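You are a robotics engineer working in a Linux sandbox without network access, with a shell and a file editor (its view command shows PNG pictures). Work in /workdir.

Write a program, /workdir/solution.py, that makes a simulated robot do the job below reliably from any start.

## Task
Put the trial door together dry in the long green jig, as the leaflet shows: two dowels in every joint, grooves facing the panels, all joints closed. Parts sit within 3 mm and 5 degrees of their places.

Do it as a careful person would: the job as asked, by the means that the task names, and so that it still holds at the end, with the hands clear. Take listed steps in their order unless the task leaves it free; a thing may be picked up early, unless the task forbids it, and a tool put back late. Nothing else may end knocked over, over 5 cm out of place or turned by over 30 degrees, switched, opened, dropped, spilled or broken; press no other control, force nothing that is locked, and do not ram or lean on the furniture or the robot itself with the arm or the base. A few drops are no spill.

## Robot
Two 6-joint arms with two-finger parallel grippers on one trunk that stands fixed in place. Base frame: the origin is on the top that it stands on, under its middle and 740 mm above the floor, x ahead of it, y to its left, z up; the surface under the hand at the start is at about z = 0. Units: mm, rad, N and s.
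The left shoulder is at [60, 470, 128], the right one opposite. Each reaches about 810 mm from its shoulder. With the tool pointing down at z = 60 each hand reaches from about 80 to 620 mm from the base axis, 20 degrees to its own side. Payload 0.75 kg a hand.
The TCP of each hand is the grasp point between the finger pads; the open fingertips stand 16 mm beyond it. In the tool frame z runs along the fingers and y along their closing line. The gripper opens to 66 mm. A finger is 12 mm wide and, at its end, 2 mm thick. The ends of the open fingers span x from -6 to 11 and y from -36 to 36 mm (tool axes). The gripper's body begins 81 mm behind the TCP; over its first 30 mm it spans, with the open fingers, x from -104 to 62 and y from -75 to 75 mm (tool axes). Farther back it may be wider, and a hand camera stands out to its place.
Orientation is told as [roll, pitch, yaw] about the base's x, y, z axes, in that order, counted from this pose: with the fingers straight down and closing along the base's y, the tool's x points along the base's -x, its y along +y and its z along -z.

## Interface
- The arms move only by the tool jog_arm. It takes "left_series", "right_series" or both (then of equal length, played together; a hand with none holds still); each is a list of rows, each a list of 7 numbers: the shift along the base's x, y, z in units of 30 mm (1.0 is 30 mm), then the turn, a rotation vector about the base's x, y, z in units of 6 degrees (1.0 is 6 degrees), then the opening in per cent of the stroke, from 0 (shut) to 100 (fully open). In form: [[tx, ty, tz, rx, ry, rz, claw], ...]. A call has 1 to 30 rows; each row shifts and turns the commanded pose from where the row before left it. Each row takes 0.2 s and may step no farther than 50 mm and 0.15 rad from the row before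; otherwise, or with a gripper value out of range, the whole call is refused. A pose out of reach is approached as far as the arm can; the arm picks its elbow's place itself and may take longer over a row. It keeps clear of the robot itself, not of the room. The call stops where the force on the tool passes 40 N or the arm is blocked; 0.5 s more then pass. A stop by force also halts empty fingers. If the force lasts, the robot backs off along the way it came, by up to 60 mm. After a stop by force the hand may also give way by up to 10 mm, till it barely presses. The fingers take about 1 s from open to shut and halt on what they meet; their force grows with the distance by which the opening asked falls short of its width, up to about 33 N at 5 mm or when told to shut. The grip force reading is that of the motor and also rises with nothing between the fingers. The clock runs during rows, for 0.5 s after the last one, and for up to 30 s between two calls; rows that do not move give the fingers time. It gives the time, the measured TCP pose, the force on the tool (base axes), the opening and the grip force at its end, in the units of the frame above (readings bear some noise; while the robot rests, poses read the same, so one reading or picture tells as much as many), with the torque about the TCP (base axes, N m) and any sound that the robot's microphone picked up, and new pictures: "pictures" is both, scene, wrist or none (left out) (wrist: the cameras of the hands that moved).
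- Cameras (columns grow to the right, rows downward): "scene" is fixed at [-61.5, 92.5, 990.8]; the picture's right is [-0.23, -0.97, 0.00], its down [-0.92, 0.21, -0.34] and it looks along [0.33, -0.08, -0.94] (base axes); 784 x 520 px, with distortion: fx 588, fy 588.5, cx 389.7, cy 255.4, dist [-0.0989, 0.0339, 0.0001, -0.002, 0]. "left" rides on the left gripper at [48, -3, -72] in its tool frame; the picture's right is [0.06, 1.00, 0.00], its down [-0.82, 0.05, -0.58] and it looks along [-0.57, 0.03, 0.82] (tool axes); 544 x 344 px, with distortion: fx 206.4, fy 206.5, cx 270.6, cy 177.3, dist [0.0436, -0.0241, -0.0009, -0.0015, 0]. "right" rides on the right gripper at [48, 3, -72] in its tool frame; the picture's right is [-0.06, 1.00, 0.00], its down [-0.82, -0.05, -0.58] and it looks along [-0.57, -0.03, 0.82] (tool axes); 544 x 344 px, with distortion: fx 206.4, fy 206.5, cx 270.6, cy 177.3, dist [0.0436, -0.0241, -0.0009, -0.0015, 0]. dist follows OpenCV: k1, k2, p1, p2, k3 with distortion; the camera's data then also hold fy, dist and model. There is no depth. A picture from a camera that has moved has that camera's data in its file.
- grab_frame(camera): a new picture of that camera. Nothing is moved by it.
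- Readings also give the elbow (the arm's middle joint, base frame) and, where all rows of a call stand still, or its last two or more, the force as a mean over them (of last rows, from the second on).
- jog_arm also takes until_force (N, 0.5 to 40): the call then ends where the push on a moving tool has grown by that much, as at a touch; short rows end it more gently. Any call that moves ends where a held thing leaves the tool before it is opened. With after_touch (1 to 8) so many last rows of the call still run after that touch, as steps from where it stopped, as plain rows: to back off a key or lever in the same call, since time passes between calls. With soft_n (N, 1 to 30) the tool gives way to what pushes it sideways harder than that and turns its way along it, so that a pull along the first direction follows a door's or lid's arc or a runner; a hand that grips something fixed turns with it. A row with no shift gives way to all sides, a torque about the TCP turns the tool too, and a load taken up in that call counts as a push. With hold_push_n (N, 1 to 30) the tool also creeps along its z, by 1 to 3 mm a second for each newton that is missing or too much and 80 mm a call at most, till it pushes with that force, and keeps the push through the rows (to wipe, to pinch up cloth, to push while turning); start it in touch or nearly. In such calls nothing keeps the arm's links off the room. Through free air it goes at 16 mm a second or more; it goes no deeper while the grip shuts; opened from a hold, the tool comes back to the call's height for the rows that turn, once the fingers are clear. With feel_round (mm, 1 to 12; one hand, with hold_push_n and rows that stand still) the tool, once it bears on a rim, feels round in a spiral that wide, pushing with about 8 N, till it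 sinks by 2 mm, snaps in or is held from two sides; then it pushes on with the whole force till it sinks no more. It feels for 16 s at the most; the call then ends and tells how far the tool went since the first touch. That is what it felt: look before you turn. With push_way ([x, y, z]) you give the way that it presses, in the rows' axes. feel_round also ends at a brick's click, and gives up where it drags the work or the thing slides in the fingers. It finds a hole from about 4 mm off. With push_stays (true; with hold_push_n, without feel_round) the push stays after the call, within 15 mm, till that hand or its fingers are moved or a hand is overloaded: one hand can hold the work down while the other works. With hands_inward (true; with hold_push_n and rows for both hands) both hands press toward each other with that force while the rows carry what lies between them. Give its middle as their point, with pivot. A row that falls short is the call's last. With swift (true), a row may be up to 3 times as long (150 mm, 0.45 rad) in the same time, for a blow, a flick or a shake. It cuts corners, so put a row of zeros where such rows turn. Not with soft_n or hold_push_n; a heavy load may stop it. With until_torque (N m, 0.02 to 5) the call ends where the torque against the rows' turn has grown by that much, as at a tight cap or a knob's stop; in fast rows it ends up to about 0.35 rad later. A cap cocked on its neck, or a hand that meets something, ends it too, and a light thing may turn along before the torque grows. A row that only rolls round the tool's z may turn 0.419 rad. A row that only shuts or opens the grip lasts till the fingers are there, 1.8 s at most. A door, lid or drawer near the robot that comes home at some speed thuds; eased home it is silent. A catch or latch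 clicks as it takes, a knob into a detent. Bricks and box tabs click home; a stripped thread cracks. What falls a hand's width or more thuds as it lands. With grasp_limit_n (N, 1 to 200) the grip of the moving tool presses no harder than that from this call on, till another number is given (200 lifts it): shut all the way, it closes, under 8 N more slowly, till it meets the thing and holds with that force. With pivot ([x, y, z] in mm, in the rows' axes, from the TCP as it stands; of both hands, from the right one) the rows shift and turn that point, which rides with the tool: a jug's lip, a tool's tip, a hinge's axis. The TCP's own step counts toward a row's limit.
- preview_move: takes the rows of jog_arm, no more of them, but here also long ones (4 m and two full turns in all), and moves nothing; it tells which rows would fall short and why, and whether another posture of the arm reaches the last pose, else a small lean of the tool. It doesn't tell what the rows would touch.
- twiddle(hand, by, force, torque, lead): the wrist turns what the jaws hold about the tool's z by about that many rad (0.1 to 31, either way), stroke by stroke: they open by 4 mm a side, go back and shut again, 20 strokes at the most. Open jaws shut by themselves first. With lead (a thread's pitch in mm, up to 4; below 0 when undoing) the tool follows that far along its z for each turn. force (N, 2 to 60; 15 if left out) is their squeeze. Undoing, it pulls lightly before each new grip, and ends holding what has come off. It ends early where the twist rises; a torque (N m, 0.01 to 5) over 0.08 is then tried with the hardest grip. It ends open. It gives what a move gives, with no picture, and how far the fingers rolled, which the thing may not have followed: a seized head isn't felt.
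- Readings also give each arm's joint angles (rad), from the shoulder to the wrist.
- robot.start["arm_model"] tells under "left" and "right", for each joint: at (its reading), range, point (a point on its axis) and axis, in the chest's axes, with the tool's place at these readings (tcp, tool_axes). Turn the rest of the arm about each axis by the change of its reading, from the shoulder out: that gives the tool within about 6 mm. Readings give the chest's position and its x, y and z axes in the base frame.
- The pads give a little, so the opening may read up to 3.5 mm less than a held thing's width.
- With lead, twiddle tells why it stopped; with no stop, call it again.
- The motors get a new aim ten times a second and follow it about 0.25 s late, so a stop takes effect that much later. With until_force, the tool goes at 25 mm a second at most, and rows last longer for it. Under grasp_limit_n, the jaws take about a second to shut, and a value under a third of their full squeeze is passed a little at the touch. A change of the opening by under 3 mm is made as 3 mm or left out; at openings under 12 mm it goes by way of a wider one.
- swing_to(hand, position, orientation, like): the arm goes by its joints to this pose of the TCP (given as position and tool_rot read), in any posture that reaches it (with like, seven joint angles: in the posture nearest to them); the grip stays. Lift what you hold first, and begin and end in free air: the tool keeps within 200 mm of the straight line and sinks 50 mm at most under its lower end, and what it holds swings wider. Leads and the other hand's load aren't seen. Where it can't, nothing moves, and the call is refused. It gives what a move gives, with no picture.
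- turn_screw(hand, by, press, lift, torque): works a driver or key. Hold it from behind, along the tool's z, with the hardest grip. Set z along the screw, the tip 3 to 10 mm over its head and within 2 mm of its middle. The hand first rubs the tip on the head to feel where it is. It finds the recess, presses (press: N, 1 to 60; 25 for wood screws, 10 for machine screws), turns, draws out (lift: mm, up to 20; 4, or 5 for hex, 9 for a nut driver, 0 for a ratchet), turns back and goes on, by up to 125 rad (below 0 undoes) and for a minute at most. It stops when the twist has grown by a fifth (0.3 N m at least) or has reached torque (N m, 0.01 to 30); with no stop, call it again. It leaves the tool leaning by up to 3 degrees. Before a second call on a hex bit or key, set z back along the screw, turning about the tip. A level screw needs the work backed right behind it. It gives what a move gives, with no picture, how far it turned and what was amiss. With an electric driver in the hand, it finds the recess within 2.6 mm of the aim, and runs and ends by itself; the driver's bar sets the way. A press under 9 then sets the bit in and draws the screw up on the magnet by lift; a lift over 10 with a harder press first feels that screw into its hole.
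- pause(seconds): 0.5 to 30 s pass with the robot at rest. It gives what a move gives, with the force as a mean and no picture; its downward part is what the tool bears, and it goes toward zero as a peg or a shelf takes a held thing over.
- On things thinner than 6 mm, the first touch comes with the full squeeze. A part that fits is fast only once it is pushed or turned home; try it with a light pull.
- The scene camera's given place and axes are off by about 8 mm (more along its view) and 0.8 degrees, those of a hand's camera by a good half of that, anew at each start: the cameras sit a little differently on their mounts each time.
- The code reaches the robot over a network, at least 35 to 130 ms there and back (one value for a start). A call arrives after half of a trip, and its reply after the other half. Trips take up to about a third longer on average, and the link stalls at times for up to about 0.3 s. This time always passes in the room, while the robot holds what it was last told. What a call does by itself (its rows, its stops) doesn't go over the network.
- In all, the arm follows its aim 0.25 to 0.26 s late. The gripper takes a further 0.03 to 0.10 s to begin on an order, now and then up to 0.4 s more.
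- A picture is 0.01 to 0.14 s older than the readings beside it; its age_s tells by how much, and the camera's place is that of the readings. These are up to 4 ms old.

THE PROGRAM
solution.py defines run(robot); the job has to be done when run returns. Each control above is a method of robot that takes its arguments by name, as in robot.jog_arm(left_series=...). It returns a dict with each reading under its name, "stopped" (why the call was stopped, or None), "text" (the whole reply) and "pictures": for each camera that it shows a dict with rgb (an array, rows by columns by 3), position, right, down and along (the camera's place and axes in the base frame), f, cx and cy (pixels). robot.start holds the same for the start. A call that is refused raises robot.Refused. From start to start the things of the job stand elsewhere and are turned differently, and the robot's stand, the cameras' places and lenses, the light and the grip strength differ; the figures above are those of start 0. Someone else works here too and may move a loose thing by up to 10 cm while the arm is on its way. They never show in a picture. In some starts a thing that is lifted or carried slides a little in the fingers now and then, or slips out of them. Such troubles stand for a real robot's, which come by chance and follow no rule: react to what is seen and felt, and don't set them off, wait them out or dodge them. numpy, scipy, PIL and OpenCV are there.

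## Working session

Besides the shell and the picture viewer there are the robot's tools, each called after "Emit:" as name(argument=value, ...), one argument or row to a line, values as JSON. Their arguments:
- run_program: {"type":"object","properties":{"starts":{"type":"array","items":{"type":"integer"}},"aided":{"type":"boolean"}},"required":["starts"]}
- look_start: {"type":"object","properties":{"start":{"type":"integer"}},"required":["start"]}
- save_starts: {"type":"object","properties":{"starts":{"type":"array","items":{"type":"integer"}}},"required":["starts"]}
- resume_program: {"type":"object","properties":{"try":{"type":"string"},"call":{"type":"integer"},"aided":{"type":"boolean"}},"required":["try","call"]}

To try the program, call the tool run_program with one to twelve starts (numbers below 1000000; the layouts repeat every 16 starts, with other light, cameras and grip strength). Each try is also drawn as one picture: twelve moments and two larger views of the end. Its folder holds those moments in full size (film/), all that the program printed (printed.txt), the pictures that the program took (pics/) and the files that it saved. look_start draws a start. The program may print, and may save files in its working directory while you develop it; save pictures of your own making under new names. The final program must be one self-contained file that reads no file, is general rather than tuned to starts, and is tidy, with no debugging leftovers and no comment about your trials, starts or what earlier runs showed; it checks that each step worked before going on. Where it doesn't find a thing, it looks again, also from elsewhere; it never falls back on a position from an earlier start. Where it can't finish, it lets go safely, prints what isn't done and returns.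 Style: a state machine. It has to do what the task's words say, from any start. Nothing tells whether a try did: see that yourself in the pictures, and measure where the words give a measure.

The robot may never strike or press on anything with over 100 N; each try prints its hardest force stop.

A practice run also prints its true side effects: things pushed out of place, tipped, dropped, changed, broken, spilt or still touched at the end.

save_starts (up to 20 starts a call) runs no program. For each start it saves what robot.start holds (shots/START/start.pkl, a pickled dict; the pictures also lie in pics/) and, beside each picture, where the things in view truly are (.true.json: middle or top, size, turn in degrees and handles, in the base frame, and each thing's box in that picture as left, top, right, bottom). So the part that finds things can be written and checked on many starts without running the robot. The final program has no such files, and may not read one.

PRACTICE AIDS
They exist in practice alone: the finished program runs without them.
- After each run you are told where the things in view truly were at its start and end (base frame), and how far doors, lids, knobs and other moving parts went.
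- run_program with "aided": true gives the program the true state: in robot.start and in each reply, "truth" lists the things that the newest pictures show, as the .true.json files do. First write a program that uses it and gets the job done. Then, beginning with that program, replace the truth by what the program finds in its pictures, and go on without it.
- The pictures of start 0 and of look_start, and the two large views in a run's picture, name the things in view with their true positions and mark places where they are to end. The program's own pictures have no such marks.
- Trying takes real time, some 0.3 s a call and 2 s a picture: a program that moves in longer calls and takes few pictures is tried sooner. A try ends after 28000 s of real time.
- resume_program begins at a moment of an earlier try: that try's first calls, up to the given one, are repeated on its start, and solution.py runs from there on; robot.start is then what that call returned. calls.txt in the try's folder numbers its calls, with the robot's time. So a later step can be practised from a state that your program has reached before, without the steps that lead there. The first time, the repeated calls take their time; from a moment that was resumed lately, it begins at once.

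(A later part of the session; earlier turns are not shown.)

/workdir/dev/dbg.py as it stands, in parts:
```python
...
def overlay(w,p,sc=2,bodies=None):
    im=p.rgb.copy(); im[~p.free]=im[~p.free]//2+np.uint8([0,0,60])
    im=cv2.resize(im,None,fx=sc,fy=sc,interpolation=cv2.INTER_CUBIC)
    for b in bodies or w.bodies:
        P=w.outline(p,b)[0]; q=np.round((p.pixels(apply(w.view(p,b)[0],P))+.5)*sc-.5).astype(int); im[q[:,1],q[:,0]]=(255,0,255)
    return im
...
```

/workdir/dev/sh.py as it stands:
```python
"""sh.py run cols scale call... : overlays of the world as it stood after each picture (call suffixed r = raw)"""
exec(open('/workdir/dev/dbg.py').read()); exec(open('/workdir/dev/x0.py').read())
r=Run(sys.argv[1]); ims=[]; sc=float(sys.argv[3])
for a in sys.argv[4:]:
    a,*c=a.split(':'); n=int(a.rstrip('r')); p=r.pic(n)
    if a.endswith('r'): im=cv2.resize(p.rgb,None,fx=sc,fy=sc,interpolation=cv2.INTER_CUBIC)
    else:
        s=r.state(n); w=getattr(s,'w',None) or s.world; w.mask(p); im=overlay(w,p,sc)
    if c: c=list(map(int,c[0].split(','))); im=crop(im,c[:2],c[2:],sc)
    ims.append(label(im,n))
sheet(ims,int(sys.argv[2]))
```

```bash
cd /workdir && dev/lg 015_start1 1 200
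```

```text
[0] CHECKPOINT survey None t=0
[5] find [ 79.  400.4  35.5] [(array([315.,  55.]), 363), (array([ 315., -161.]), 91), (array([318., 271.]), 210), (array([ 354., -314.]), -233)]
[5] find [ 24.  351.   19.4] [(array([213.,  52.]), 133), (array([396., 361.]), -66), (array([225., 244.]), -90), (array([ 291., -263.]), -46)]
[7]   look left 0.88/484 0.99/109
[8]   look right 0.89/482 0.85/108
[10]   look left 0.75/218 0.68/71
[11]   look right 0.68/218 0.59/75
[13]   look left 0.86/197 0.90/20
[14]   look right 0.70/205 0.90/31
[16]   look left 0.99/493 0.89/147
[17]   look right 0.99/554 0.93/145
[19]   look left 0.80/557 0.93/116
[20]   look right 0.79/588 0.98/131
[22]   look left 0.86/302 0.77/154
[23]   look right 0.91/313 0.70/161
[25]   look left 0.70/315 0.00/0
[26]   look right 0.90/306 0.00/0
[26] find [ 12. 346.  45.] [(array([402., 145.]), 996), (array([ 366., -203.]), 790), (array([417., 334.]), -278), (array([402., -44.]), -146), (array([504.,  70.]), -325)]
[26] find [ 12.    42.   180.05] [(array([270., 385.]), 268), (array([420., 382.]), 397), (array([345., 388.]), 250), (array([  30., -296.]), -43), (array([273., 421.]), -28), (array([  72., -446.]), 
[26] find [  5. 118. 188.] [(array([ 303., -362.]), -26), (array([ 348., -266.]), 344), (array([ 342., -314.]), 64), (array([ 273., -500.]), -7), (array([ 321., -434.]), -5)]
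[26] bores [np.float32(0.23520568), np.float32(0.9962644)] ends [[0.8757302165031433, 0.5879957675933838], [1.0, 0.4570818245410919], [0.30362409353256226, 0.5491216778755188]]
[26] jig [320.8  48.5   1.2] [ 0.06  0.29 -0.58] [array([ 1.74,  0.6 , -0.57, -3.43, -1.2 , -1.1 ]), array([ 0.83,  0.78, -0.76, -3.59,  1.45, -1.75])]
[26] [ 24.  351.   19.4] [-99.7   0.1  -0.5] [-0.07 -0.27 -0.02]
[ 12. 346.  45.] [ 82.3 100.3  -3.9] [ -0.05   1.32 179.89]
[ 12. 346.  45.] [  46.2 -248.6    1.9] [-0.16  0.35 89.99]
[ 12.    42.   180.05] [ 96.  335.6   4. ] [-0.17 -0.13 -0.32]
[ 12.    42.   180.05] [-54.1 335.7   4.3] [  0.18   0.22 179.94]
[ 12.    42.   180.05] [ 21.1 336.6   4.1] [ -0.16   0.32 179.9 ]
[  5. 118. 188.] [  30.5 -317.2    5.1] [-0.1   1.1  89.89]
[  5. 118. 188.] [  28.1 -367.4    8.3] [-0.16 -1.83 88.75]
[26] CHECKPOINT choose None t=34
[26]   grip left 13 0 0 4.3
[26] CHECKPOINT reach bottom rail t=34
[29]   look left 0.96/196 0.97/36 1.00/434
[29] CHECKPOINT grasp bottom rail t=48
[30]   grasp off [-0.87  0.62 -1.44]
[31]   grasp off [-1.19  0.02 -1.16]
[32]   grasp off [ 0.96 -0.19 -0.33]
[33]   width 11.4 27.7 [ 2.8  1.  47.7] [-179.97    0.08   90.26]
[34]   lifted [-0.44  0.64 30.04  0.57  0.64 -0.14] [-1.7  1.  -5.5]
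[36]   look left 0.97/199 0.98/45 0.91/415
[36]   held [ 0.03 -0.21 -0.14 -0.07 -0.07 -0.1 ]
[36] CHECKPOINT carry bottom rail t=57
[38]   watch right 180 57 72 12
[40]   look right 0.96/512 0.80/54 0.48/186
[41]   look left 0.91/244 0.98/85 0.73/357
[41]   held [ 0.08 -0.28 -0.25 -0.14 -0.1  -0.06]
[41] CHECKPOINT align bottom rail t=70
[43]   look right 0.98/364 0.78/49 0.70/56
[44]   look left 0.90/242 0.98/81 0.71/343
[44]   align [ 0.26  0.94 -1.77  0.5  -0.01 -0.09]
[46]   look right 0.97/366 0.75/48 0.87/54
[47]   look left 0.91/265 0.99/81 0.74/418
[47]   align [-0.69 -0.05 -3.41  0.22  0.15  0.07]
[49]   look right 0.97/358 0.79/47 0.83/60
[50]   look left 0.90/277 0.99/80 0.76/413
[50]   align [-0.61  0.39 -3.35  0.24  0.3   0.13]
[52]   look right 0.98/358 0.77/48 0.44/75
[53]   look left 0.90/239 0.99/82 0.71/354
[53]   align [ 0.07 -0.17 -1.79  0.06  0.22  0.19]
[53] CHECKPOINT lower bottom rail t=76
[54]   lower 0.0 [ 0.34 -0.5  23.45  0.03 -0.26 -0.27] [ 0.9 -1.8  2.2]
[55]   lower 0.0 [ 0.01  0.35 17.22 -0.    0.06  0.08] [-2.4  4.2  0. ]
[56]   lower 0.0 [ 0.06  0.95 13.91  0.19  0.    0.04] [ 0.9 -1.   2.5]
[57]   lower 0.0 [-0.33  1.56 10.29  0.29  0.06  0.02] [0.9 1.1 3.9]
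[58]   lower 0.0 [-0.33  1.64  9.43  0.29 -0.02  0.  ] [-1.   4.1  9.1]
[59]   lower 4.0 [-0.38  1.06  2.44  0.19  0.1   0.06] [ 3.1 -2.3  2.8]
[60]   lower 4.0 [-0.52  0.63 -0.26  0.18  0.12  0.02] [ 3.2 -2.2 14.7]
[61]   lower 4.0 [-0.52  0.63 -0.26  0.18  0.12  0.02] [ 2.7  -2.24 15.13]
[62]   lower 8.0 [-0.45  0.57 -0.26  0.17  0.11  0.02] [ 1.4 -1.5 16.4]
[63]   lower 12.0 [-0.51  0.66 -0.38  0.17  0.11  0.02] [ 2.1 -2.3 17.8]
[64]   lower 16.0 [-0.54  0.38 -0.67  0.12  0.05  0.03] [ 1.5  1.  19.3]
[65]   look right 0.97/362 0.77/47 0.54/71
[66]   look left 0.89/271 0.99/71 0.75/334
[66]   lowered [ 0.13  0.14  0.26 -0.09 -0.03  0.04]
[66] CHECKPOINT release bottom rail t=89
[67]   eased [ 0.04  0.15  0.18 -0.09  0.02  0.01] [-0.2  0.8 12.2]
[68]   opened [ 0.46 -0.52 -0.43 -0.19 -0.08 -0.  ] [ 1.06 -1.08  4.52]
[70]   look right 0.97/367 0.74/46 0.64/80
[71]   look left 0.93/332 1.00/83 0.85/275
[71]   RESULT bottom rail [-0.01  0.25  0.51 -0.01 -0.09 -0.02]
[71] CHECKPOINT choose bottom rail t=94
[71]   grip left 9 0 0 10.7
[71] CHECKPOINT reach dowel under the left stile t=94
[73]   look left 0.91/257 0.98/223 0.61/28
[73] CHECKPOINT grasp dowel under the left stile t=97
[74]   grasp off [0.14 0.15 2.99]
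[75]   grasp off [ 0.42 -0.07  1.5 ]
[76]   width 4.6 27.6 [ 3.3 -0.6 43.1] [-179.71   -0.22   89.77]
[77]   lifted [ 0.47 -0.92 41.21 -0.56 -0.54  0.18] [ 0.   1.1 -4.5]
[79]   look left 0.92/199 0.98/136 0.92/98 0.90/20
[79]   held [-0.21  0.36 -1.72 -0.24  0.21  0.  ]
[79] CHECKPOINT carry dowel under the left stile t=104
[80]   watch right 180 45 72 12
[82]   look right 0.96/170 0.00/0 0.97/250 0.53/47
[83]   look left 0.95/269 0.99/87 0.68/211 0.89/19
[83]   held [-0.2   0.53 -0.95  0.34  0.34 -0.  ]
[83] CHECKPOINT align dowel under the left stile t=108
[85]   look right 0.94/163 0.00/0 0.98/248 0.93/42
[86]   look left 0.94/261 1.00/81 0.71/213 0.82/17
[86]   align [ 0.29  0.32 -0.19  0.43  0.25  0.08]
[86] CHECKPOINT lower dowel under the left stile t=110
[87]   lower 0.0 [-0.1  -0.29 14.11 -0.    0.09 -0.  ] [ 0.8 -1.1  3.6]
[88]   lower 0.0 [ 1.55 -1.57 12.59 -0.22 -0.23  0.37] [ 0.8 -2.6 13. ]
[89]   lower 4.0 [ 1.23 -1.75 10.57 -0.4  -0.29 -0.05] [ 0.9 -3.8 14.7]
[90]   lower 8.0 [ 0.19 -1.    6.27 -0.25 -0.16  0.03] [ 1.7 -4.5 14.7]
[91]   lower 8.0 [ 0.31 -1.34  2.73 -0.27 -0.16 -0.  ] [ 0.  -2.1 15.5]
[92]   lower 8.0 [ 0.53 -1.29  0.83 -0.26 -0.14 -0.03] [ 0.  -2.2 15.1]
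[93]   lower 12.0 [ 0.24 -1.   -2.01  0.    0.07 -0.05] [ 1.9 -3.9 14.6]
[94]   lower 12.0 [-0.24 -0.88 -2.26  0.01  0.15  0.14] [ 5.6 -7.6  6. ]
[95]   lower 16.0 [-0.43  0.13 -2.07  0.12  0.04  0.03] [ 7.7 -8.7  8.7]
[96]   look right 0.95/168 0.00/0 0.96/255 0.89/9
[97]   look left 0.94/241 1.00/80 0.69/221 0.00/0
[97]   lowered [-0.45 -0.24 -1.94  0.25  0.24  0.03]
[97] CHECKPOINT release dowel under the left stile t=122
[98]   eased [-0.16  0.27 -1.87  0.25  0.26  0.02] [ 3.5 -6.6 -3.9]
[99]   opened [-0.69  0.92 -1.98  0.38  0.39  0.03] [ 4.1  -5.03 -1.91]
[101]   look right 0.95/166 0.00/0 0.97/252 0.89/36
[102]   look left 0.89/392 0.99/77 0.56/232 0.79/33
[102]   RESULT dowel under the left stile [ 0.    0.06 -0.8  -0.03  0.03 -0.  ]
[102] CHECKPOINT choose dowel under the left stile t=126
[102]   grip left 9 0 0 10.7
[102] CHECKPOINT reach dowel under the left stile t=126
[105]   look left 0.98/210 0.92/251 0.39/28
[105] CHECKPOINT grasp dowel under the left stile t=134
[106]   grasp off [ 0.43 -0.08  0.68]
[107]   width 4.6 28.3 [ 3.  -0.5 42.3] [179.96  -0.09  90.08]
[108]   lifted [ 0.83 -1.05 37.8  -0.15 -0.12  0.03] [-0.2  0.8 -5.8]
[110]   look left 0.99/163 0.88/172 0.96/156 0.94/18
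[110]   held [-0.13 -0.36 -0.21 -0.6   0.14 -0.  ]
[110] CHECKPOINT carry dowel under the left stile t=141
[111]   watch right 180 45 72 12
[113]   look right 0.94/143 0.00/0 0.99/260 0.66/44
[114]   look left 0.91/257 1.00/67 0.73/176 0.92/12
[114]   held [-0.11 -0.19  0.75 -0.34  0.21 -0.  ]
[114] CHECKPOINT align dowel under the left stile t=149
[116]   look right 0.96/141 0.00/0 0.95/261 0.86/42
[117]   look left 0.86/266 1.00/67 0.58/187 0.71/14
[117]   align [-0.71  0.42 -0.74  0.12  0.42  0.03]
[119]   look right 0.94/139 0.00/0 0.97/259 0.86/44
[120]   look left 0.93/255 1.00/65 0.66/177 0.85/13
[120]   align [ 0.01  0.65 -1.09 -0.09  0.28 -0.04]
[120] CHECKPOINT lower dowel under the left stile t=153
[121]   lower 0.0 [ 0.16  0.65 12.77  0.2  -0.11 -0.18] [-0.3  0.8  3.3]
[122]   lower 0.0 [ 1.14 -0.18 11.65 -0.24 -0.18  0.19] [ 1.2 -0.6 14. ]
[123]   lower 4.0 [ 1.28 -0.22 10.91 -0.13 -0.41  0.13] [-1.   0.2 15. ]
[124]   lower 8.0 [-0.05 -0.83  7.41 -0.03 -0.1  -0.19] [-0.6  0.1 14.1]
[125]   lower 8.0 [ 0.04 -0.86  4.37  0.02  0.11  0.09] [-0.3 -0.4 14.3]
[126]   lower 8.0 [ 0.57 -1.04  1.75 -0.16 -0.18 -0.01] [ 0.4 -2.2 16.1]
[127]   lower 8.0 [ 0.7  -1.11  1.2  -0.16 -0.18 -0.01] [ 0.4 -2.9 15.5]
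[128]   lower 12.0 [ 0.53 -0.9  -1.54 -0.07 -0.08 -0.15] [ 0.3 -2.8 14.1]
[129]   lower 12.0 [ 0.12 -0.82 -1.65 -0.05  0.03 -0.09] [ 5.2 -7.8  5.7]
[130]   lower 16.0 [-0.46 -0.79 -1.65 -0.11  0.01  0.26] [ 2.7 -6.6  8.2]
[131]   look right 0.94/139 0.00/0 0.97/267 0.00/0
[132]   look left 0.78/318 1.00/64 0.62/243 0.00/0
[132]   lowered [-0.36 -0.61 -1.46 -0.13  0.28  0.29]
[132] CHECKPOINT release dowel under the left stile t=165
[133]   eased [-0.5  -0.64 -1.42 -0.09  0.28  0.1 ] [ 6.2 -8.9 -2. ]
[134]   opened [-0.02  0.41 -0.84 -0.08  0.3   0.16] [ 5.75 -6.15 -1.52]
[136]   look right 0.95/146 0.00/0 0.96/267 0.74/35
[137]   look left 0.90/378 1.00/69 0.64/199 0.83/30
[137]   RESULT dowel under the left stile [ 0.09  0.18 -0.41 -0.1   0.2  -0.  ]
[137] CHECKPOINT choose dowel under the left stile t=170
[137]   grip left 9 0 0 10.7
[137] CHECKPOINT reach dowel under the muntin t=170
[140]   look left 0.96/193 0.97/234 0.67/27
[140] CHECKPOINT grasp dowel under the muntin t=178
[141]   grasp off [ 0.24 -0.44 -0.65]
[142]   width 4.6 28.5 [ 3.2 -0.3 41. ] [179.73  -0.05  89.82]
[143]   lifted [-0.04 -0.38 36.03  0.    0.18  0.02] [-1.3  0.6 -4.6]
[145]   look left 1.00/156 0.95/146 0.92/170 0.89/18
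[145]   held [ 0.11 -0.16  1.42 -0.26 -0.06 -0.  ]
[145] CHECKPOINT carry dowel under the muntin t=185
[146]   watch right 180 45 72 12
[148]   look right 0.97/247 0.74/61 0.96/268 0.90/40
[149]   look left 0.91/224 1.00/93 0.83/215 0.76/17
[149]   held [ 0.06 -0.06  0.53 -0.21  0.02 -0.  ]
[149] CHECKPOINT align dowel under the muntin t=193
[151]   look right 0.98/243 0.78/67 0.93/272 0.92/38
[152]   look left 0.93/215 0.98/85 0.83/208 0.58/12
[152]   align [ 0.34  0.98 -2.33 -0.04  0.48 -0.27]
[154]   look right 0.97/240 0.79/68 0.94/272 0.75/40
[155]   look left 0.92/220 0.98/87 0.89/215 0.62/16
[155]   align [ 0.92 -0.22  0.2  -0.18  0.03  0.09]
[157]   look right 0.97/241 0.79/67 0.94/274 0.85/40
[158]   look left 0.91/216 0.99/86 0.88/217 0.73/15
[158]   align [ 0.44  0.19  0.38 -0.14  0.08  0.1 ]
[158] CHECKPOINT lower dowel under the muntin t=197
[159]   lower 0.0 [ 0.4  -0.32 12.11  0.07 -0.18 -0.03] [ 2.9 -2.6  3.7]
[160]   lower 0.0 [-0.29 -2.48  9.16 -0.57 -0.11  0.02] [ 1.4 -4.  12.3]
[161]   lower 0.0 [ 0.06 -2.39  9.1  -0.55 -0.17  0.02] [ 0.6 -2.5 13.7]
[162]   lower 4.0 [ 0.58 -2.44  7.43 -0.62 -0.36 -0.13] [ 1.2 -4.5 15.1]
[163]   lower 8.0 [-0.15 -1.79  3.21 -0.34 -0.05 -0.12] [-0.1 -3.  13.7]
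[164]   lower 8.0 [-0.25 -1.42 -0.04 -0.02  0.06 -0.04] [-0.4 -1.5 14.2]
[165]   lower 8.0 [-0.08 -1.43 -0.36 -0.08  0.05  0.15] [ 1.8 -7.3  8.5]
[166]   lower 12.0 [-0.08 -1.61 -0.51 -0.48 -0.19  0.1 ] [  4.4 -10.3  12.6]
[167]   lower 16.0 [-0.27  0.51 -8.26  0.55  0.35 -0.04] [-4.5  5.3 10.6]
[168]   lower 16.0 [-0.21  0.33 -8.2   0.46  0.38 -0.06] [-1.  -0.3  3.6]
[169]   look right 0.96/240 0.68/69 0.93/266 0.00/0
[170]   look left 0.88/254 0.99/78 0.76/268 0.00/0
[170]   lowered [-0.08  0.32 -7.86  0.41  0.5  -0.01]
[170] CHECKPOINT release dowel under the muntin t=210
[171]   eased [ 0.22  0.23 -7.48  0.37  0.41  0.07] [ 0.7 -1.8 -4.9]
[172]   opened [ 0.05  1.35 -6.2   0.68  0.43  0.13] [-0.93  1.04 -4.41]
[174]   look right 0.97/240 0.75/69 0.94/277 0.78/36
[175]   look left 0.93/309 0.99/86 0.84/273 0.72/32
[175]   RESULT dowel under the muntin [ 0.05 -0.15  1.33  0.12  0.14  0.  ]
[175] CHECKPOINT choose dowel under the muntin t=215
[175]   grip left 9 0 0 10.7
[175] CHECKPOINT reach dowel under the muntin t=215
[178]   look left 0.99/186 0.97/229 0.46/28
[178] CHECKPOINT grasp dowel under the muntin t=222
[179]   grasp off [0.53 0.35 0.29]
[180]   width 4.6 28.0 [ 2.8 -0.7 41.9] [-179.83   -0.23   89.77]
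[181]   lifted [-0.18 -1.49 37.17 -0.09 -0.04  0.12] [-1.4  0.2 -3.9]
[183]   look left 1.00/157 0.95/146 0.97/185 0.86/14
[183]   held [ 0.02 -0.62  1.06 -0.16 -0.02  0.  ]
[183] CHECKPOINT carry dowel under the muntin t=229
[184]   watch right 180 45 72 12
[186]   look right 0.96/227 0.73/60 0.89/294 0.64/42
[187]   look left 0.91/229 1.00/93 0.87/211 0.76/17
[187]   held [-0.15 -0.37  0.16  0.22  0.17 -0.  ]
[187] CHECKPOINT align dowel under the muntin t=236
[189]   look right 0.98/223 0.77/60 0.94/288 0.72/46
[190]   look left 0.95/219 0.98/87 0.87/201 0.64/14
[190]   align [ 0.38  0.82 -1.16 -0.08  0.2   0.05]
[192]   look right 0.95/227 0.78/59 0.95/291 0.77/43
[193]   look left 0.94/221 0.98/91 0.88/208 0.86/14
[193]   align [ 0.44  0.72  0.07 -0.22  0.16  0.02]
[195]   look right 0.95/227 0.75/59 0.92/292 0.90/41
[196]   look left 0.94/227 0.98/88 0.87/208 0.60/15
[196]   align [ 0.77  0.62 -0.61 -0.02 -0.11 -0.06]
[198]   look right 0.95/228 0.76/59 0.94/292 0.86/42
[199]   look left 0.91/232 0.98/88 0.88/217 0.75/16
[199]   align [ 0.27  0.06 -0.54  0.06  0.06 -0.14]
[199] CHECKPOINT lower dowel under the muntin t=242
[200]   lower 0.0 [-0.62 -0.45 12.72 -0.15  0.19  0.18] [ 2.4 -2.3  7.2]
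[201]   lower 0.0 [ 0.14 -1.7  11.58 -0.36 -0.19 -0.25] [ 0.2 -0.3  9.9]
[202]   lower 4.0 [ 0.19 -2.13  9.8  -0.45 -0.33 -0.05] [ 0.7 -4.9 14.5]
[203]   lower 8.0 [ 0.08 -1.95  6.38 -0.43 -0.3  -0.09] [ 1.3 -5.3 15.6]
[204]   lower 8.0 [ 0.25 -1.72  2.95 -0.32 -0.39 -0.18] [ 2.  -4.5 14.9]
[205]   lower 8.0 [-0.07 -1.22 -0.07 -0.33 -0.05 -0.26] [ 0.3 -1.6 14.1]
[206]   lower 8.0 [-0.19 -1.3  -0.68 -0.33 -0.08 -0.07] [ 2.2 -6.2 12.9]
[207]   lower 12.0 [-0.06 -0.72 -2.96  0.07  0.04 -0.06] [-4.2  5.3 11.3]
[208]   lower 16.0 [-0.13 -0.73 -2.96  0.06  0.05  0.15] [  6.6 -12.2  11.5]
[209]   look right 0.94/227 0.69/61 0.91/288 0.00/0
[210]   look left 0.91/205 1.00/76 0.84/265 0.00/0
[210]   lowered [-0.02 -0.87 -2.83  0.01  0.07  0.14]
[210] CHECKPOINT release dowel under the muntin t=254
[211]   eased [-0.99 -0.77 -2.69 -0.    0.15  0.02] [  6.3 -14.5   0.3]
[212]   opened [-1.13  0.47 -3.47  0.18  0.27  0.13] [ 5.48 -9.65 -0.27]
[214]   look right 0.96/226 0.75/61 0.92/291 0.79/33
[215]   look left 0.92/319 0.98/90 0.84/251 0.61/31
[215]   RESULT dowel under the muntin [ 0.08 -0.11  0.1   0.09  0.24  0.  ]
[215] CHECKPOINT choose dowel under the muntin t=258
[215]   grip right 9 0 0 10.7
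[215] CHECKPOINT reach dowel under the right stile t=258
[218]   look right 0.99/294 0.92/227 0.45/29
[218] CHECKPOINT grasp dowel under the right stile t=266
[219]   grasp off [ 0.59 -0.27 -0.33]
[220]   width 4.6 28.2 [ 2.7  0.7 41.3] [-179.9    -0.07  -89.85]
[221]   lifted [ 0.06  0.88 33.05 -0.49  0.13 -0.31] [ 0.3  1.  -4.5]
[223]   look right 1.00/222 0.90/139 0.85/105 0.65/20
[223]   held [-0.28  1.35  1.07  1.4   0.25  0.  ]
[223] CHECKPOINT carry dowel under the right stile t=273
[224]   watch left 180 45 72 12
[226]   look left 0.93/158 0.00/0 0.99/241 0.85/40
[227]   look right 0.96/358 0.98/98 0.93/249 0.68/19
[227]   held [-0.22  1.48  1.35  1.78  0.24 -0.  ]
[227] CHECKPOINT align dowel under the right stile t=281
[229]   look left 0.93/158 0.00/0 0.97/240 0.70/40
[230]   look right 0.98/329 0.99/88 0.91/249 0.67/15
[230]   align [ 0.42 -1.46 -0.95  0.02  0.26  0.28]
[232]   look left 0.93/164 0.00/0 0.97/241 0.76/37
[233]   look right 0.96/287 1.00/91 0.92/248 0.75/16
[233]   align [-0.02 -1.04 -0.5  -0.2   0.34 -0.22]
[235]   look left 0.94/164 0.00/0 0.98/241 0.79/42
[236]   look right 0.97/279 0.99/89 0.91/243 0.75/16
[236]   align [ 0.37 -0.47 -2.07 -0.19 -0.01  0.36]
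[236] CHECKPOINT lower dowel under the right stile t=285
[237]   lower 0.0 [ 0.33  0.7  13.17  0.07 -0.15  0.19] [ 1.5  2.2 11.3]
[238]   lower 0.0 [ 0.5   1.5  11.45  0.35 -0.26  0.22] [ 0.7  3.5 12.8]
[239]   lower 4.0 [ 0.4   1.82 10.29  0.65 -0.04 -0.1 ] [-0.4  2.2 14.5]
[240]   lower 8.0 [ 0.47  1.41  7.36  0.38 -0.13  0.03] [ 0.   1.7 13.9]
[241]   lower 8.0 [ 0.49  1.24  3.14  0.27 -0.31  0.19] [-0.7  1.1 13.7]
[242]   lower 8.0 [ 0.63  1.58  1.18  0.43 -0.32  0.21] [ 0.8  2.  14.9]
[243]   lower 12.0 [ 0.12  0.5  -3.05 -0.05  0.02  0.2 ] [ 1.5  3.8 13.7]
[244]   lower 12.0 [-0.57  0.49 -2.9   0.07  0.31  0.02] [3.8 6.9 9. ]
[245]   lower 16.0 [-0.62  0.36 -2.97  0.05  0.31  0.02] [ 5.3 10.2 12.4]
[246]   look left 0.94/153 0.00/0 0.91/260 0.00/0
[247]   look right 0.95/247 1.00/80 0.91/217 0.00/0
[247]   lowered [-0.12  0.4  -2.8   0.07  1.1  -0.01]
[247] CHECKPOINT release dowel under the right stile t=296
[248]   eased [-0.18 -0.62 -2.52 -0.31  0.87  0.17] [6.5 8.3 1. ]
[249]   opened [-0.23 -0.79 -2.65 -0.31  0.87  0.18] [ 3.59  6.03 -0.64]
[251]   look left 0.94/158 0.00/0 0.97/260 0.56/34
[252]   look right 0.95/437 0.99/87 0.78/229 0.45/33
[252]   RESULT dowel under the right stile [ 0.15  0.16  0.01 -0.11  0.24 -0.  ]
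[252] CHECKPOINT choose dowel under the right stile t=301
[252]   grip right 9 0 0 10.7
[252] CHECKPOINT reach dowel under the right stile t=301
[255]   look right 0.99/248 0.96/255 0.47/30
[255] CHECKPOINT grasp dowel under the right stile t=310
[256]   grasp off [ 0.76  1.71 -0.91]
[257]   grasp off [ 0.78  0.01 -2.22]
[258]   grasp off [-0.37  0.58 -2.13]
[259]   width 4.6 28.1 [ 3.4 -0.5 39.5] [-179.82    0.17  -90.12]
[260]   lifted [ 0.45 -0.2  34.53 -0.02 -0.11  0.37] [ 0.4  0.5 -4.6]
[262]   look right 1.00/191 0.91/164 0.78/172 0.59/22
[262]   held [-0.16  0.43  2.06  1.23  0.14 -0.  ]
[262] CHECKPOINT carry dowel under the right stile t=318
[263]   watch left 180 45 72 12
[265]   look left 0.95/139 0.00/0 1.00/263 0.94/36
[266]   look right 0.94/279 1.00/84 0.83/205 0.75/20
[266]   held [-0.18  0.24  2.46  1.52  0.17 -0.  ]
[266] CHECKPOINT align dowel under the right stile t=326
[268]   look left 0.95/140 0.00/0 0.98/259 0.75/40
[269]   look right 0.96/273 1.00/83 0.78/191 0.82/17
[269]   align [-0.91  0.14 -1.26  0.32  0.29 -0.03]
[271]   look left 0.94/142 0.00/0 0.99/260 0.76/37
[272]   look right 0.98/266 1.00/81 0.80/197 0.70/20
[272]   align [-0.34  0.01  0.45  0.12  0.34 -0.01]
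[272] CHECKPOINT lower dowel under the right stile t=329
[273]   lower 0.0 [ 0.09 -0.27 14.08  0.02 -0.16  0.06] [-1.3 -1.5  0.9]
[274]   lower 0.0 [-0.06  0.56 12.33  0.12 -0.26  0.09] [-1.5 -2.2 11.5]
[275]   lower 4.0 [ 0.05  0.79 12.02  0.33 -0.11 -0.02] [-0.5 -0.1 13. ]
[276]   lower 8.0 [ 0.3   0.93  9.46  0.41 -0.26  0.02] [-0.9  2.3 14. ]
[277]   lower 8.0 [ 0.44  1.02  7.02  0.42 -0.25  0.04] [-0.2  1.9 15.2]
[278]   lower 12.0 [ 0.5   0.58  0.91  0.05 -0.06  0.01] [ 0.3  1.6 15.1]
[279]   lower 12.0 [ 0.62  0.42 -1.06 -0.02 -0.04  0.02] [ 0.4  3.2 14.9]
[280]   lower 16.0 [ 0.69  0.21 -2.33  0.06 -0.08 -0.37] [ 5.4  7.8 10.6]
[281]   look left 0.95/141 0.00/0 0.94/266 0.00/0
[282]   look right 0.92/254 1.00/74 0.73/163 0.00/0
[282]   lowered [ 0.51  0.26 -2.37  0.03  0.12 -0.32]
[282] CHECKPOINT release dowel under the right stile t=340
[283]   eased [-0.41 -0.75 -2.35 -0.24  0.34 -0.25] [ 1.9  3.7 -3.5]
[284]   opened [-0.41 -0.75 -2.35 -0.24  0.34 -0.25] [ 2.99  4.01 -1.87]
[286]   look left 0.96/142 0.00/0 0.98/263 0.92/36
[287]   look right 0.96/491 1.00/80 0.79/265 0.50/34
[287]   RESULT dowel under the right stile [-0.18  0.08  1.08 -0.08 -0.18 -0.  ]
[287] CHECKPOINT choose dowel under the right stile t=344
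[287]   grip left 20 0 40 40.1
[287] CHECKPOINT reach right stile t=344
[290]   look left 0.74/176 0.98/44 0.66/143
[290] CHECKPOINT grasp right stile t=355
[291]   grasp off [0.46 0.49 0.15]
[292]   width 11.0 28.2 [104.6   0.6 139.8] [-140.42    0.14   90.39]
[293]   lifted [ 0.05  1.87 35.76  0.47  0.11  0.55] [-1.4 -1.1 -4.8]
[295]   look left 0.76/205 0.96/47 0.78/41 0.00/0 0.00/0 0.37/135
[295]   held [ 0.   -1.78  0.   -0.43 -0.   -0.  ]
[295] CHECKPOINT carry right stile t=362
[296]   watch right 180 57 72 12
[298]   look right 0.97/318 0.19/21 0.87/98 0.56/39 0.64/59 0.16/178
[299]   look left 0.00/0 0.00/0 0.00/0 0.00/0 0.00/0 0.85/122
[299]   held [ 0.62 -2.29  0.79 -0.79 -0.17  0.22]
[299] CHECKPOINT align right stile t=372
[301]   look right 0.98/321 0.24/21 0.83/98 0.77/39 0.75/55 0.09/180
[302]   look left 0.00/0 0.00/0 0.00/0 0.00/0 0.00/0 0.88/124
[302]   align [-0.4  -0.32  6.4  -0.28 -0.38 -0.05]
[304]   look right 0.98/316 0.18/22 0.83/98 0.83/41 0.84/57 0.11/181
[305]   look left 0.00/0 0.00/0 0.00/0 0.00/0 0.00/0 0.89/126
[305]   align [-0.23 -0.59  6.12 -0.24 -0.29 -0.05]
[307]   look right 0.97/317 0.14/22 0.86/98 0.75/44 0.83/58 0.05/169
[308]   look left 0.00/0 0.00/0 0.00/0 0.00/0 0.00/0 0.87/129
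[308]   align [-0.39 -1.3   6.16 -0.19 -0.12 -0.02]
[310]   look right 0.97/316 0.14/22 0.84/98 0.80/45 0.81/57 0.08/172
[311]   look left 0.00/0 0.00/0 0.00/0 0.00/0 0.00/0 0.92/129
[311]   align [-0.37 -1.1   6.16 -0.19 -0.01  0.01]
[313]   look right 0.97/317 0.17/23 0.83/99 0.78/45 0.79/57 0.05/178
[314]   look left 0.00/0 0.00/0 0.00/0 0.00/0 0.00/0 0.91/127
[314]   align [-0.53 -0.7   6.06 -0.24 -0.15 -0.09]
[316]   look right 0.97/317 0.22/23 0.84/99 0.72/46 0.82/56 0.04/176
[317]   look left 0.00/0 0.00/0 0.00/0 0.00/0 0.00/0 0.67/129
[317]   align [-0.04 -5.09  5.42 -0.86 -0.12 -0.22]
[319]   look right 0.97/318 0.14/22 0.83/101 0.66/44 0.75/56 0.07/176
[320]   look left 0.00/0 0.00/0 0.00/0 0.00/0 0.00/0 0.83/125
[320]   align [-1.11 -0.16  5.59  0.09  0.01  0.14]
[320] Traceback (most recent call last):
  File "solution.py", line 1360, in run
    try: main(Recorder(robot))
         ~~~~^^^^^^^^^^^^^^^^^
  File "solution.py", line 1370, in run
    try: job.run()
         ~~~~~~~^^
  File "solution.py", line 1001, in run
    self.state = getattr(self, self.state)()
                 ~~~~~~~~~~~~~~~~~~~~~~~~~^^
  File "solution.py", line 1263, in align
    self.settle(lambda: self.hover(3), self.lip(),
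    ~~~~~~~~~~~^^^^^^^^^^^^^^^^^^^^^^^^^^^^^^^^^^^
                (0.45, 1.5 if self.piece.sideways else 0.6, 2.5, 5 / size[1], 4 / size[2], 1.6 / size[1]))
                ^^^^^^^^^^^^^^^^^^^^^^^^^^^^^^^^^^^^^^^^^^^^^^^^^^^^^^^^^^^^^^^^^^^^^^^^^^^^^^^^^^^^^^^^^^
  File "solution.py", line 1259, in settle
    raise Trouble("the part cannot be brought into line")
<run_path>.Trouble: the part cannot be brought into line

[320] real 364.7017843723297
```

```bash
cd /workdir && python3 dev/sh.py 015_start1 2 1.6 290 295 298 299 301 302
```

```text
(no output)
```

View /workdir/pics/a.png

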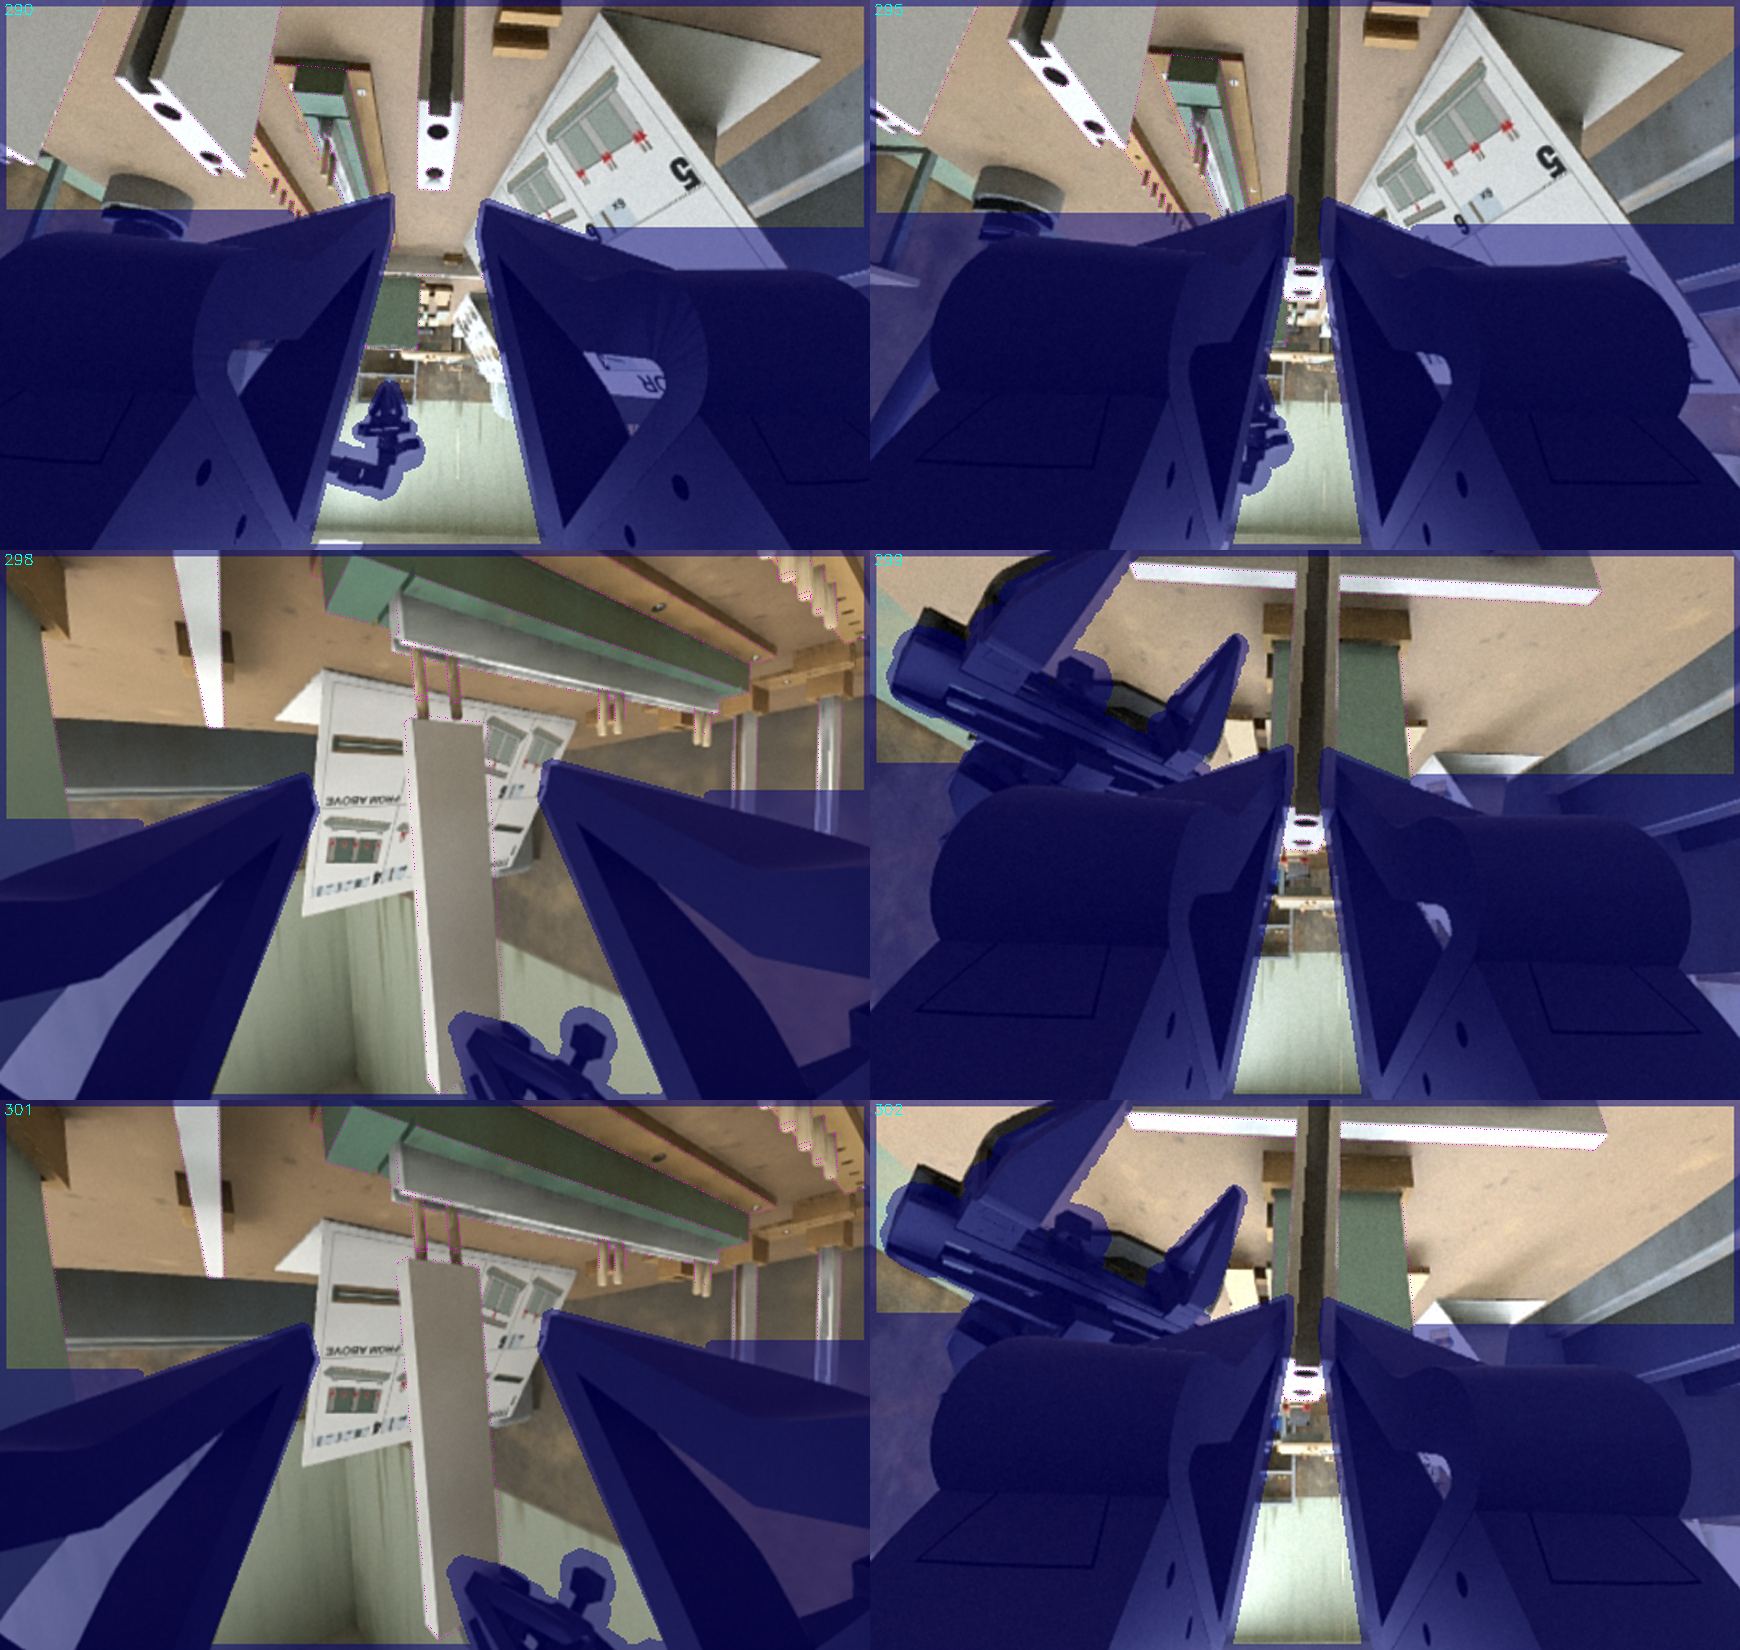

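```bash
cd /workdir && python3 dev/sh.py 015_start1 2 7 298:275,80,60,60 301:275,80,60,60 298r:275,80,60,60 319r:275,80,60,60
```

```text
(no output)
```

View /workdir/pics/a.png

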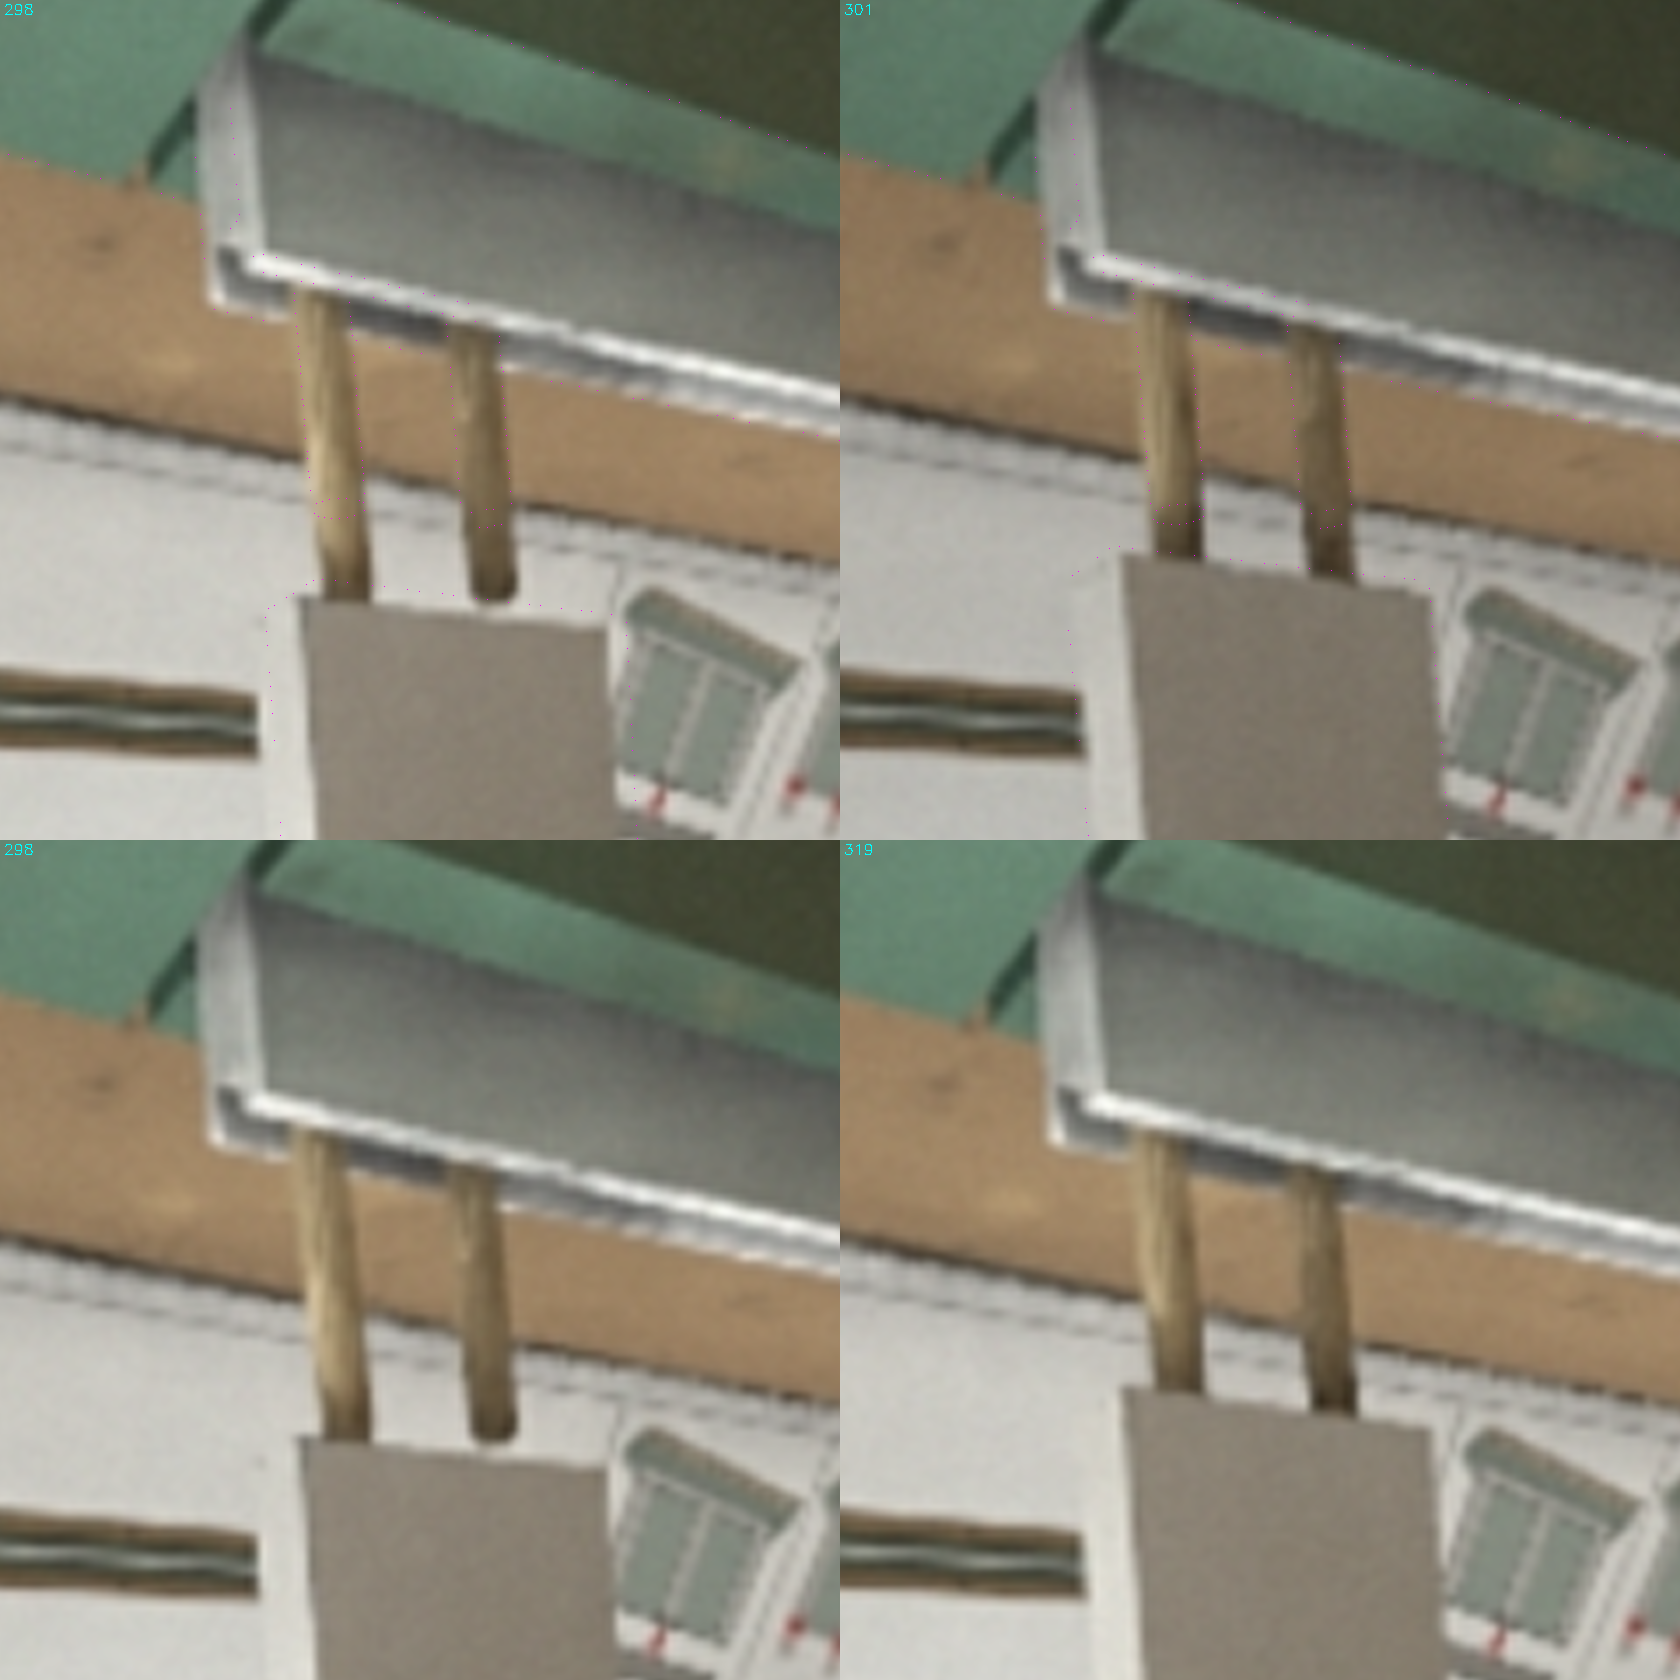

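```bash
cd /workdir && python3 - <<'E'
import re
s=open('dev/dbg.py').read()
s=s.replace("im[q[:,1],q[:,0]]=(255,0,255)","[cv2.circle(im,(int(a),int(b)),int(sc//3),(255,0,255),-1) for a,b in q]")
open('dev/dbg.py','w').write(s)
E
python3 dev/sh.py 015_start1 4 4 85:275,75,55,55 96:275,75,55,55 101:275,75,55,55 136:275,75,55,55 169:275,75,55,55 174:275,75,55,55 209:275,75,55,55 214:275,75,55,55
```

```text
(no output)
```

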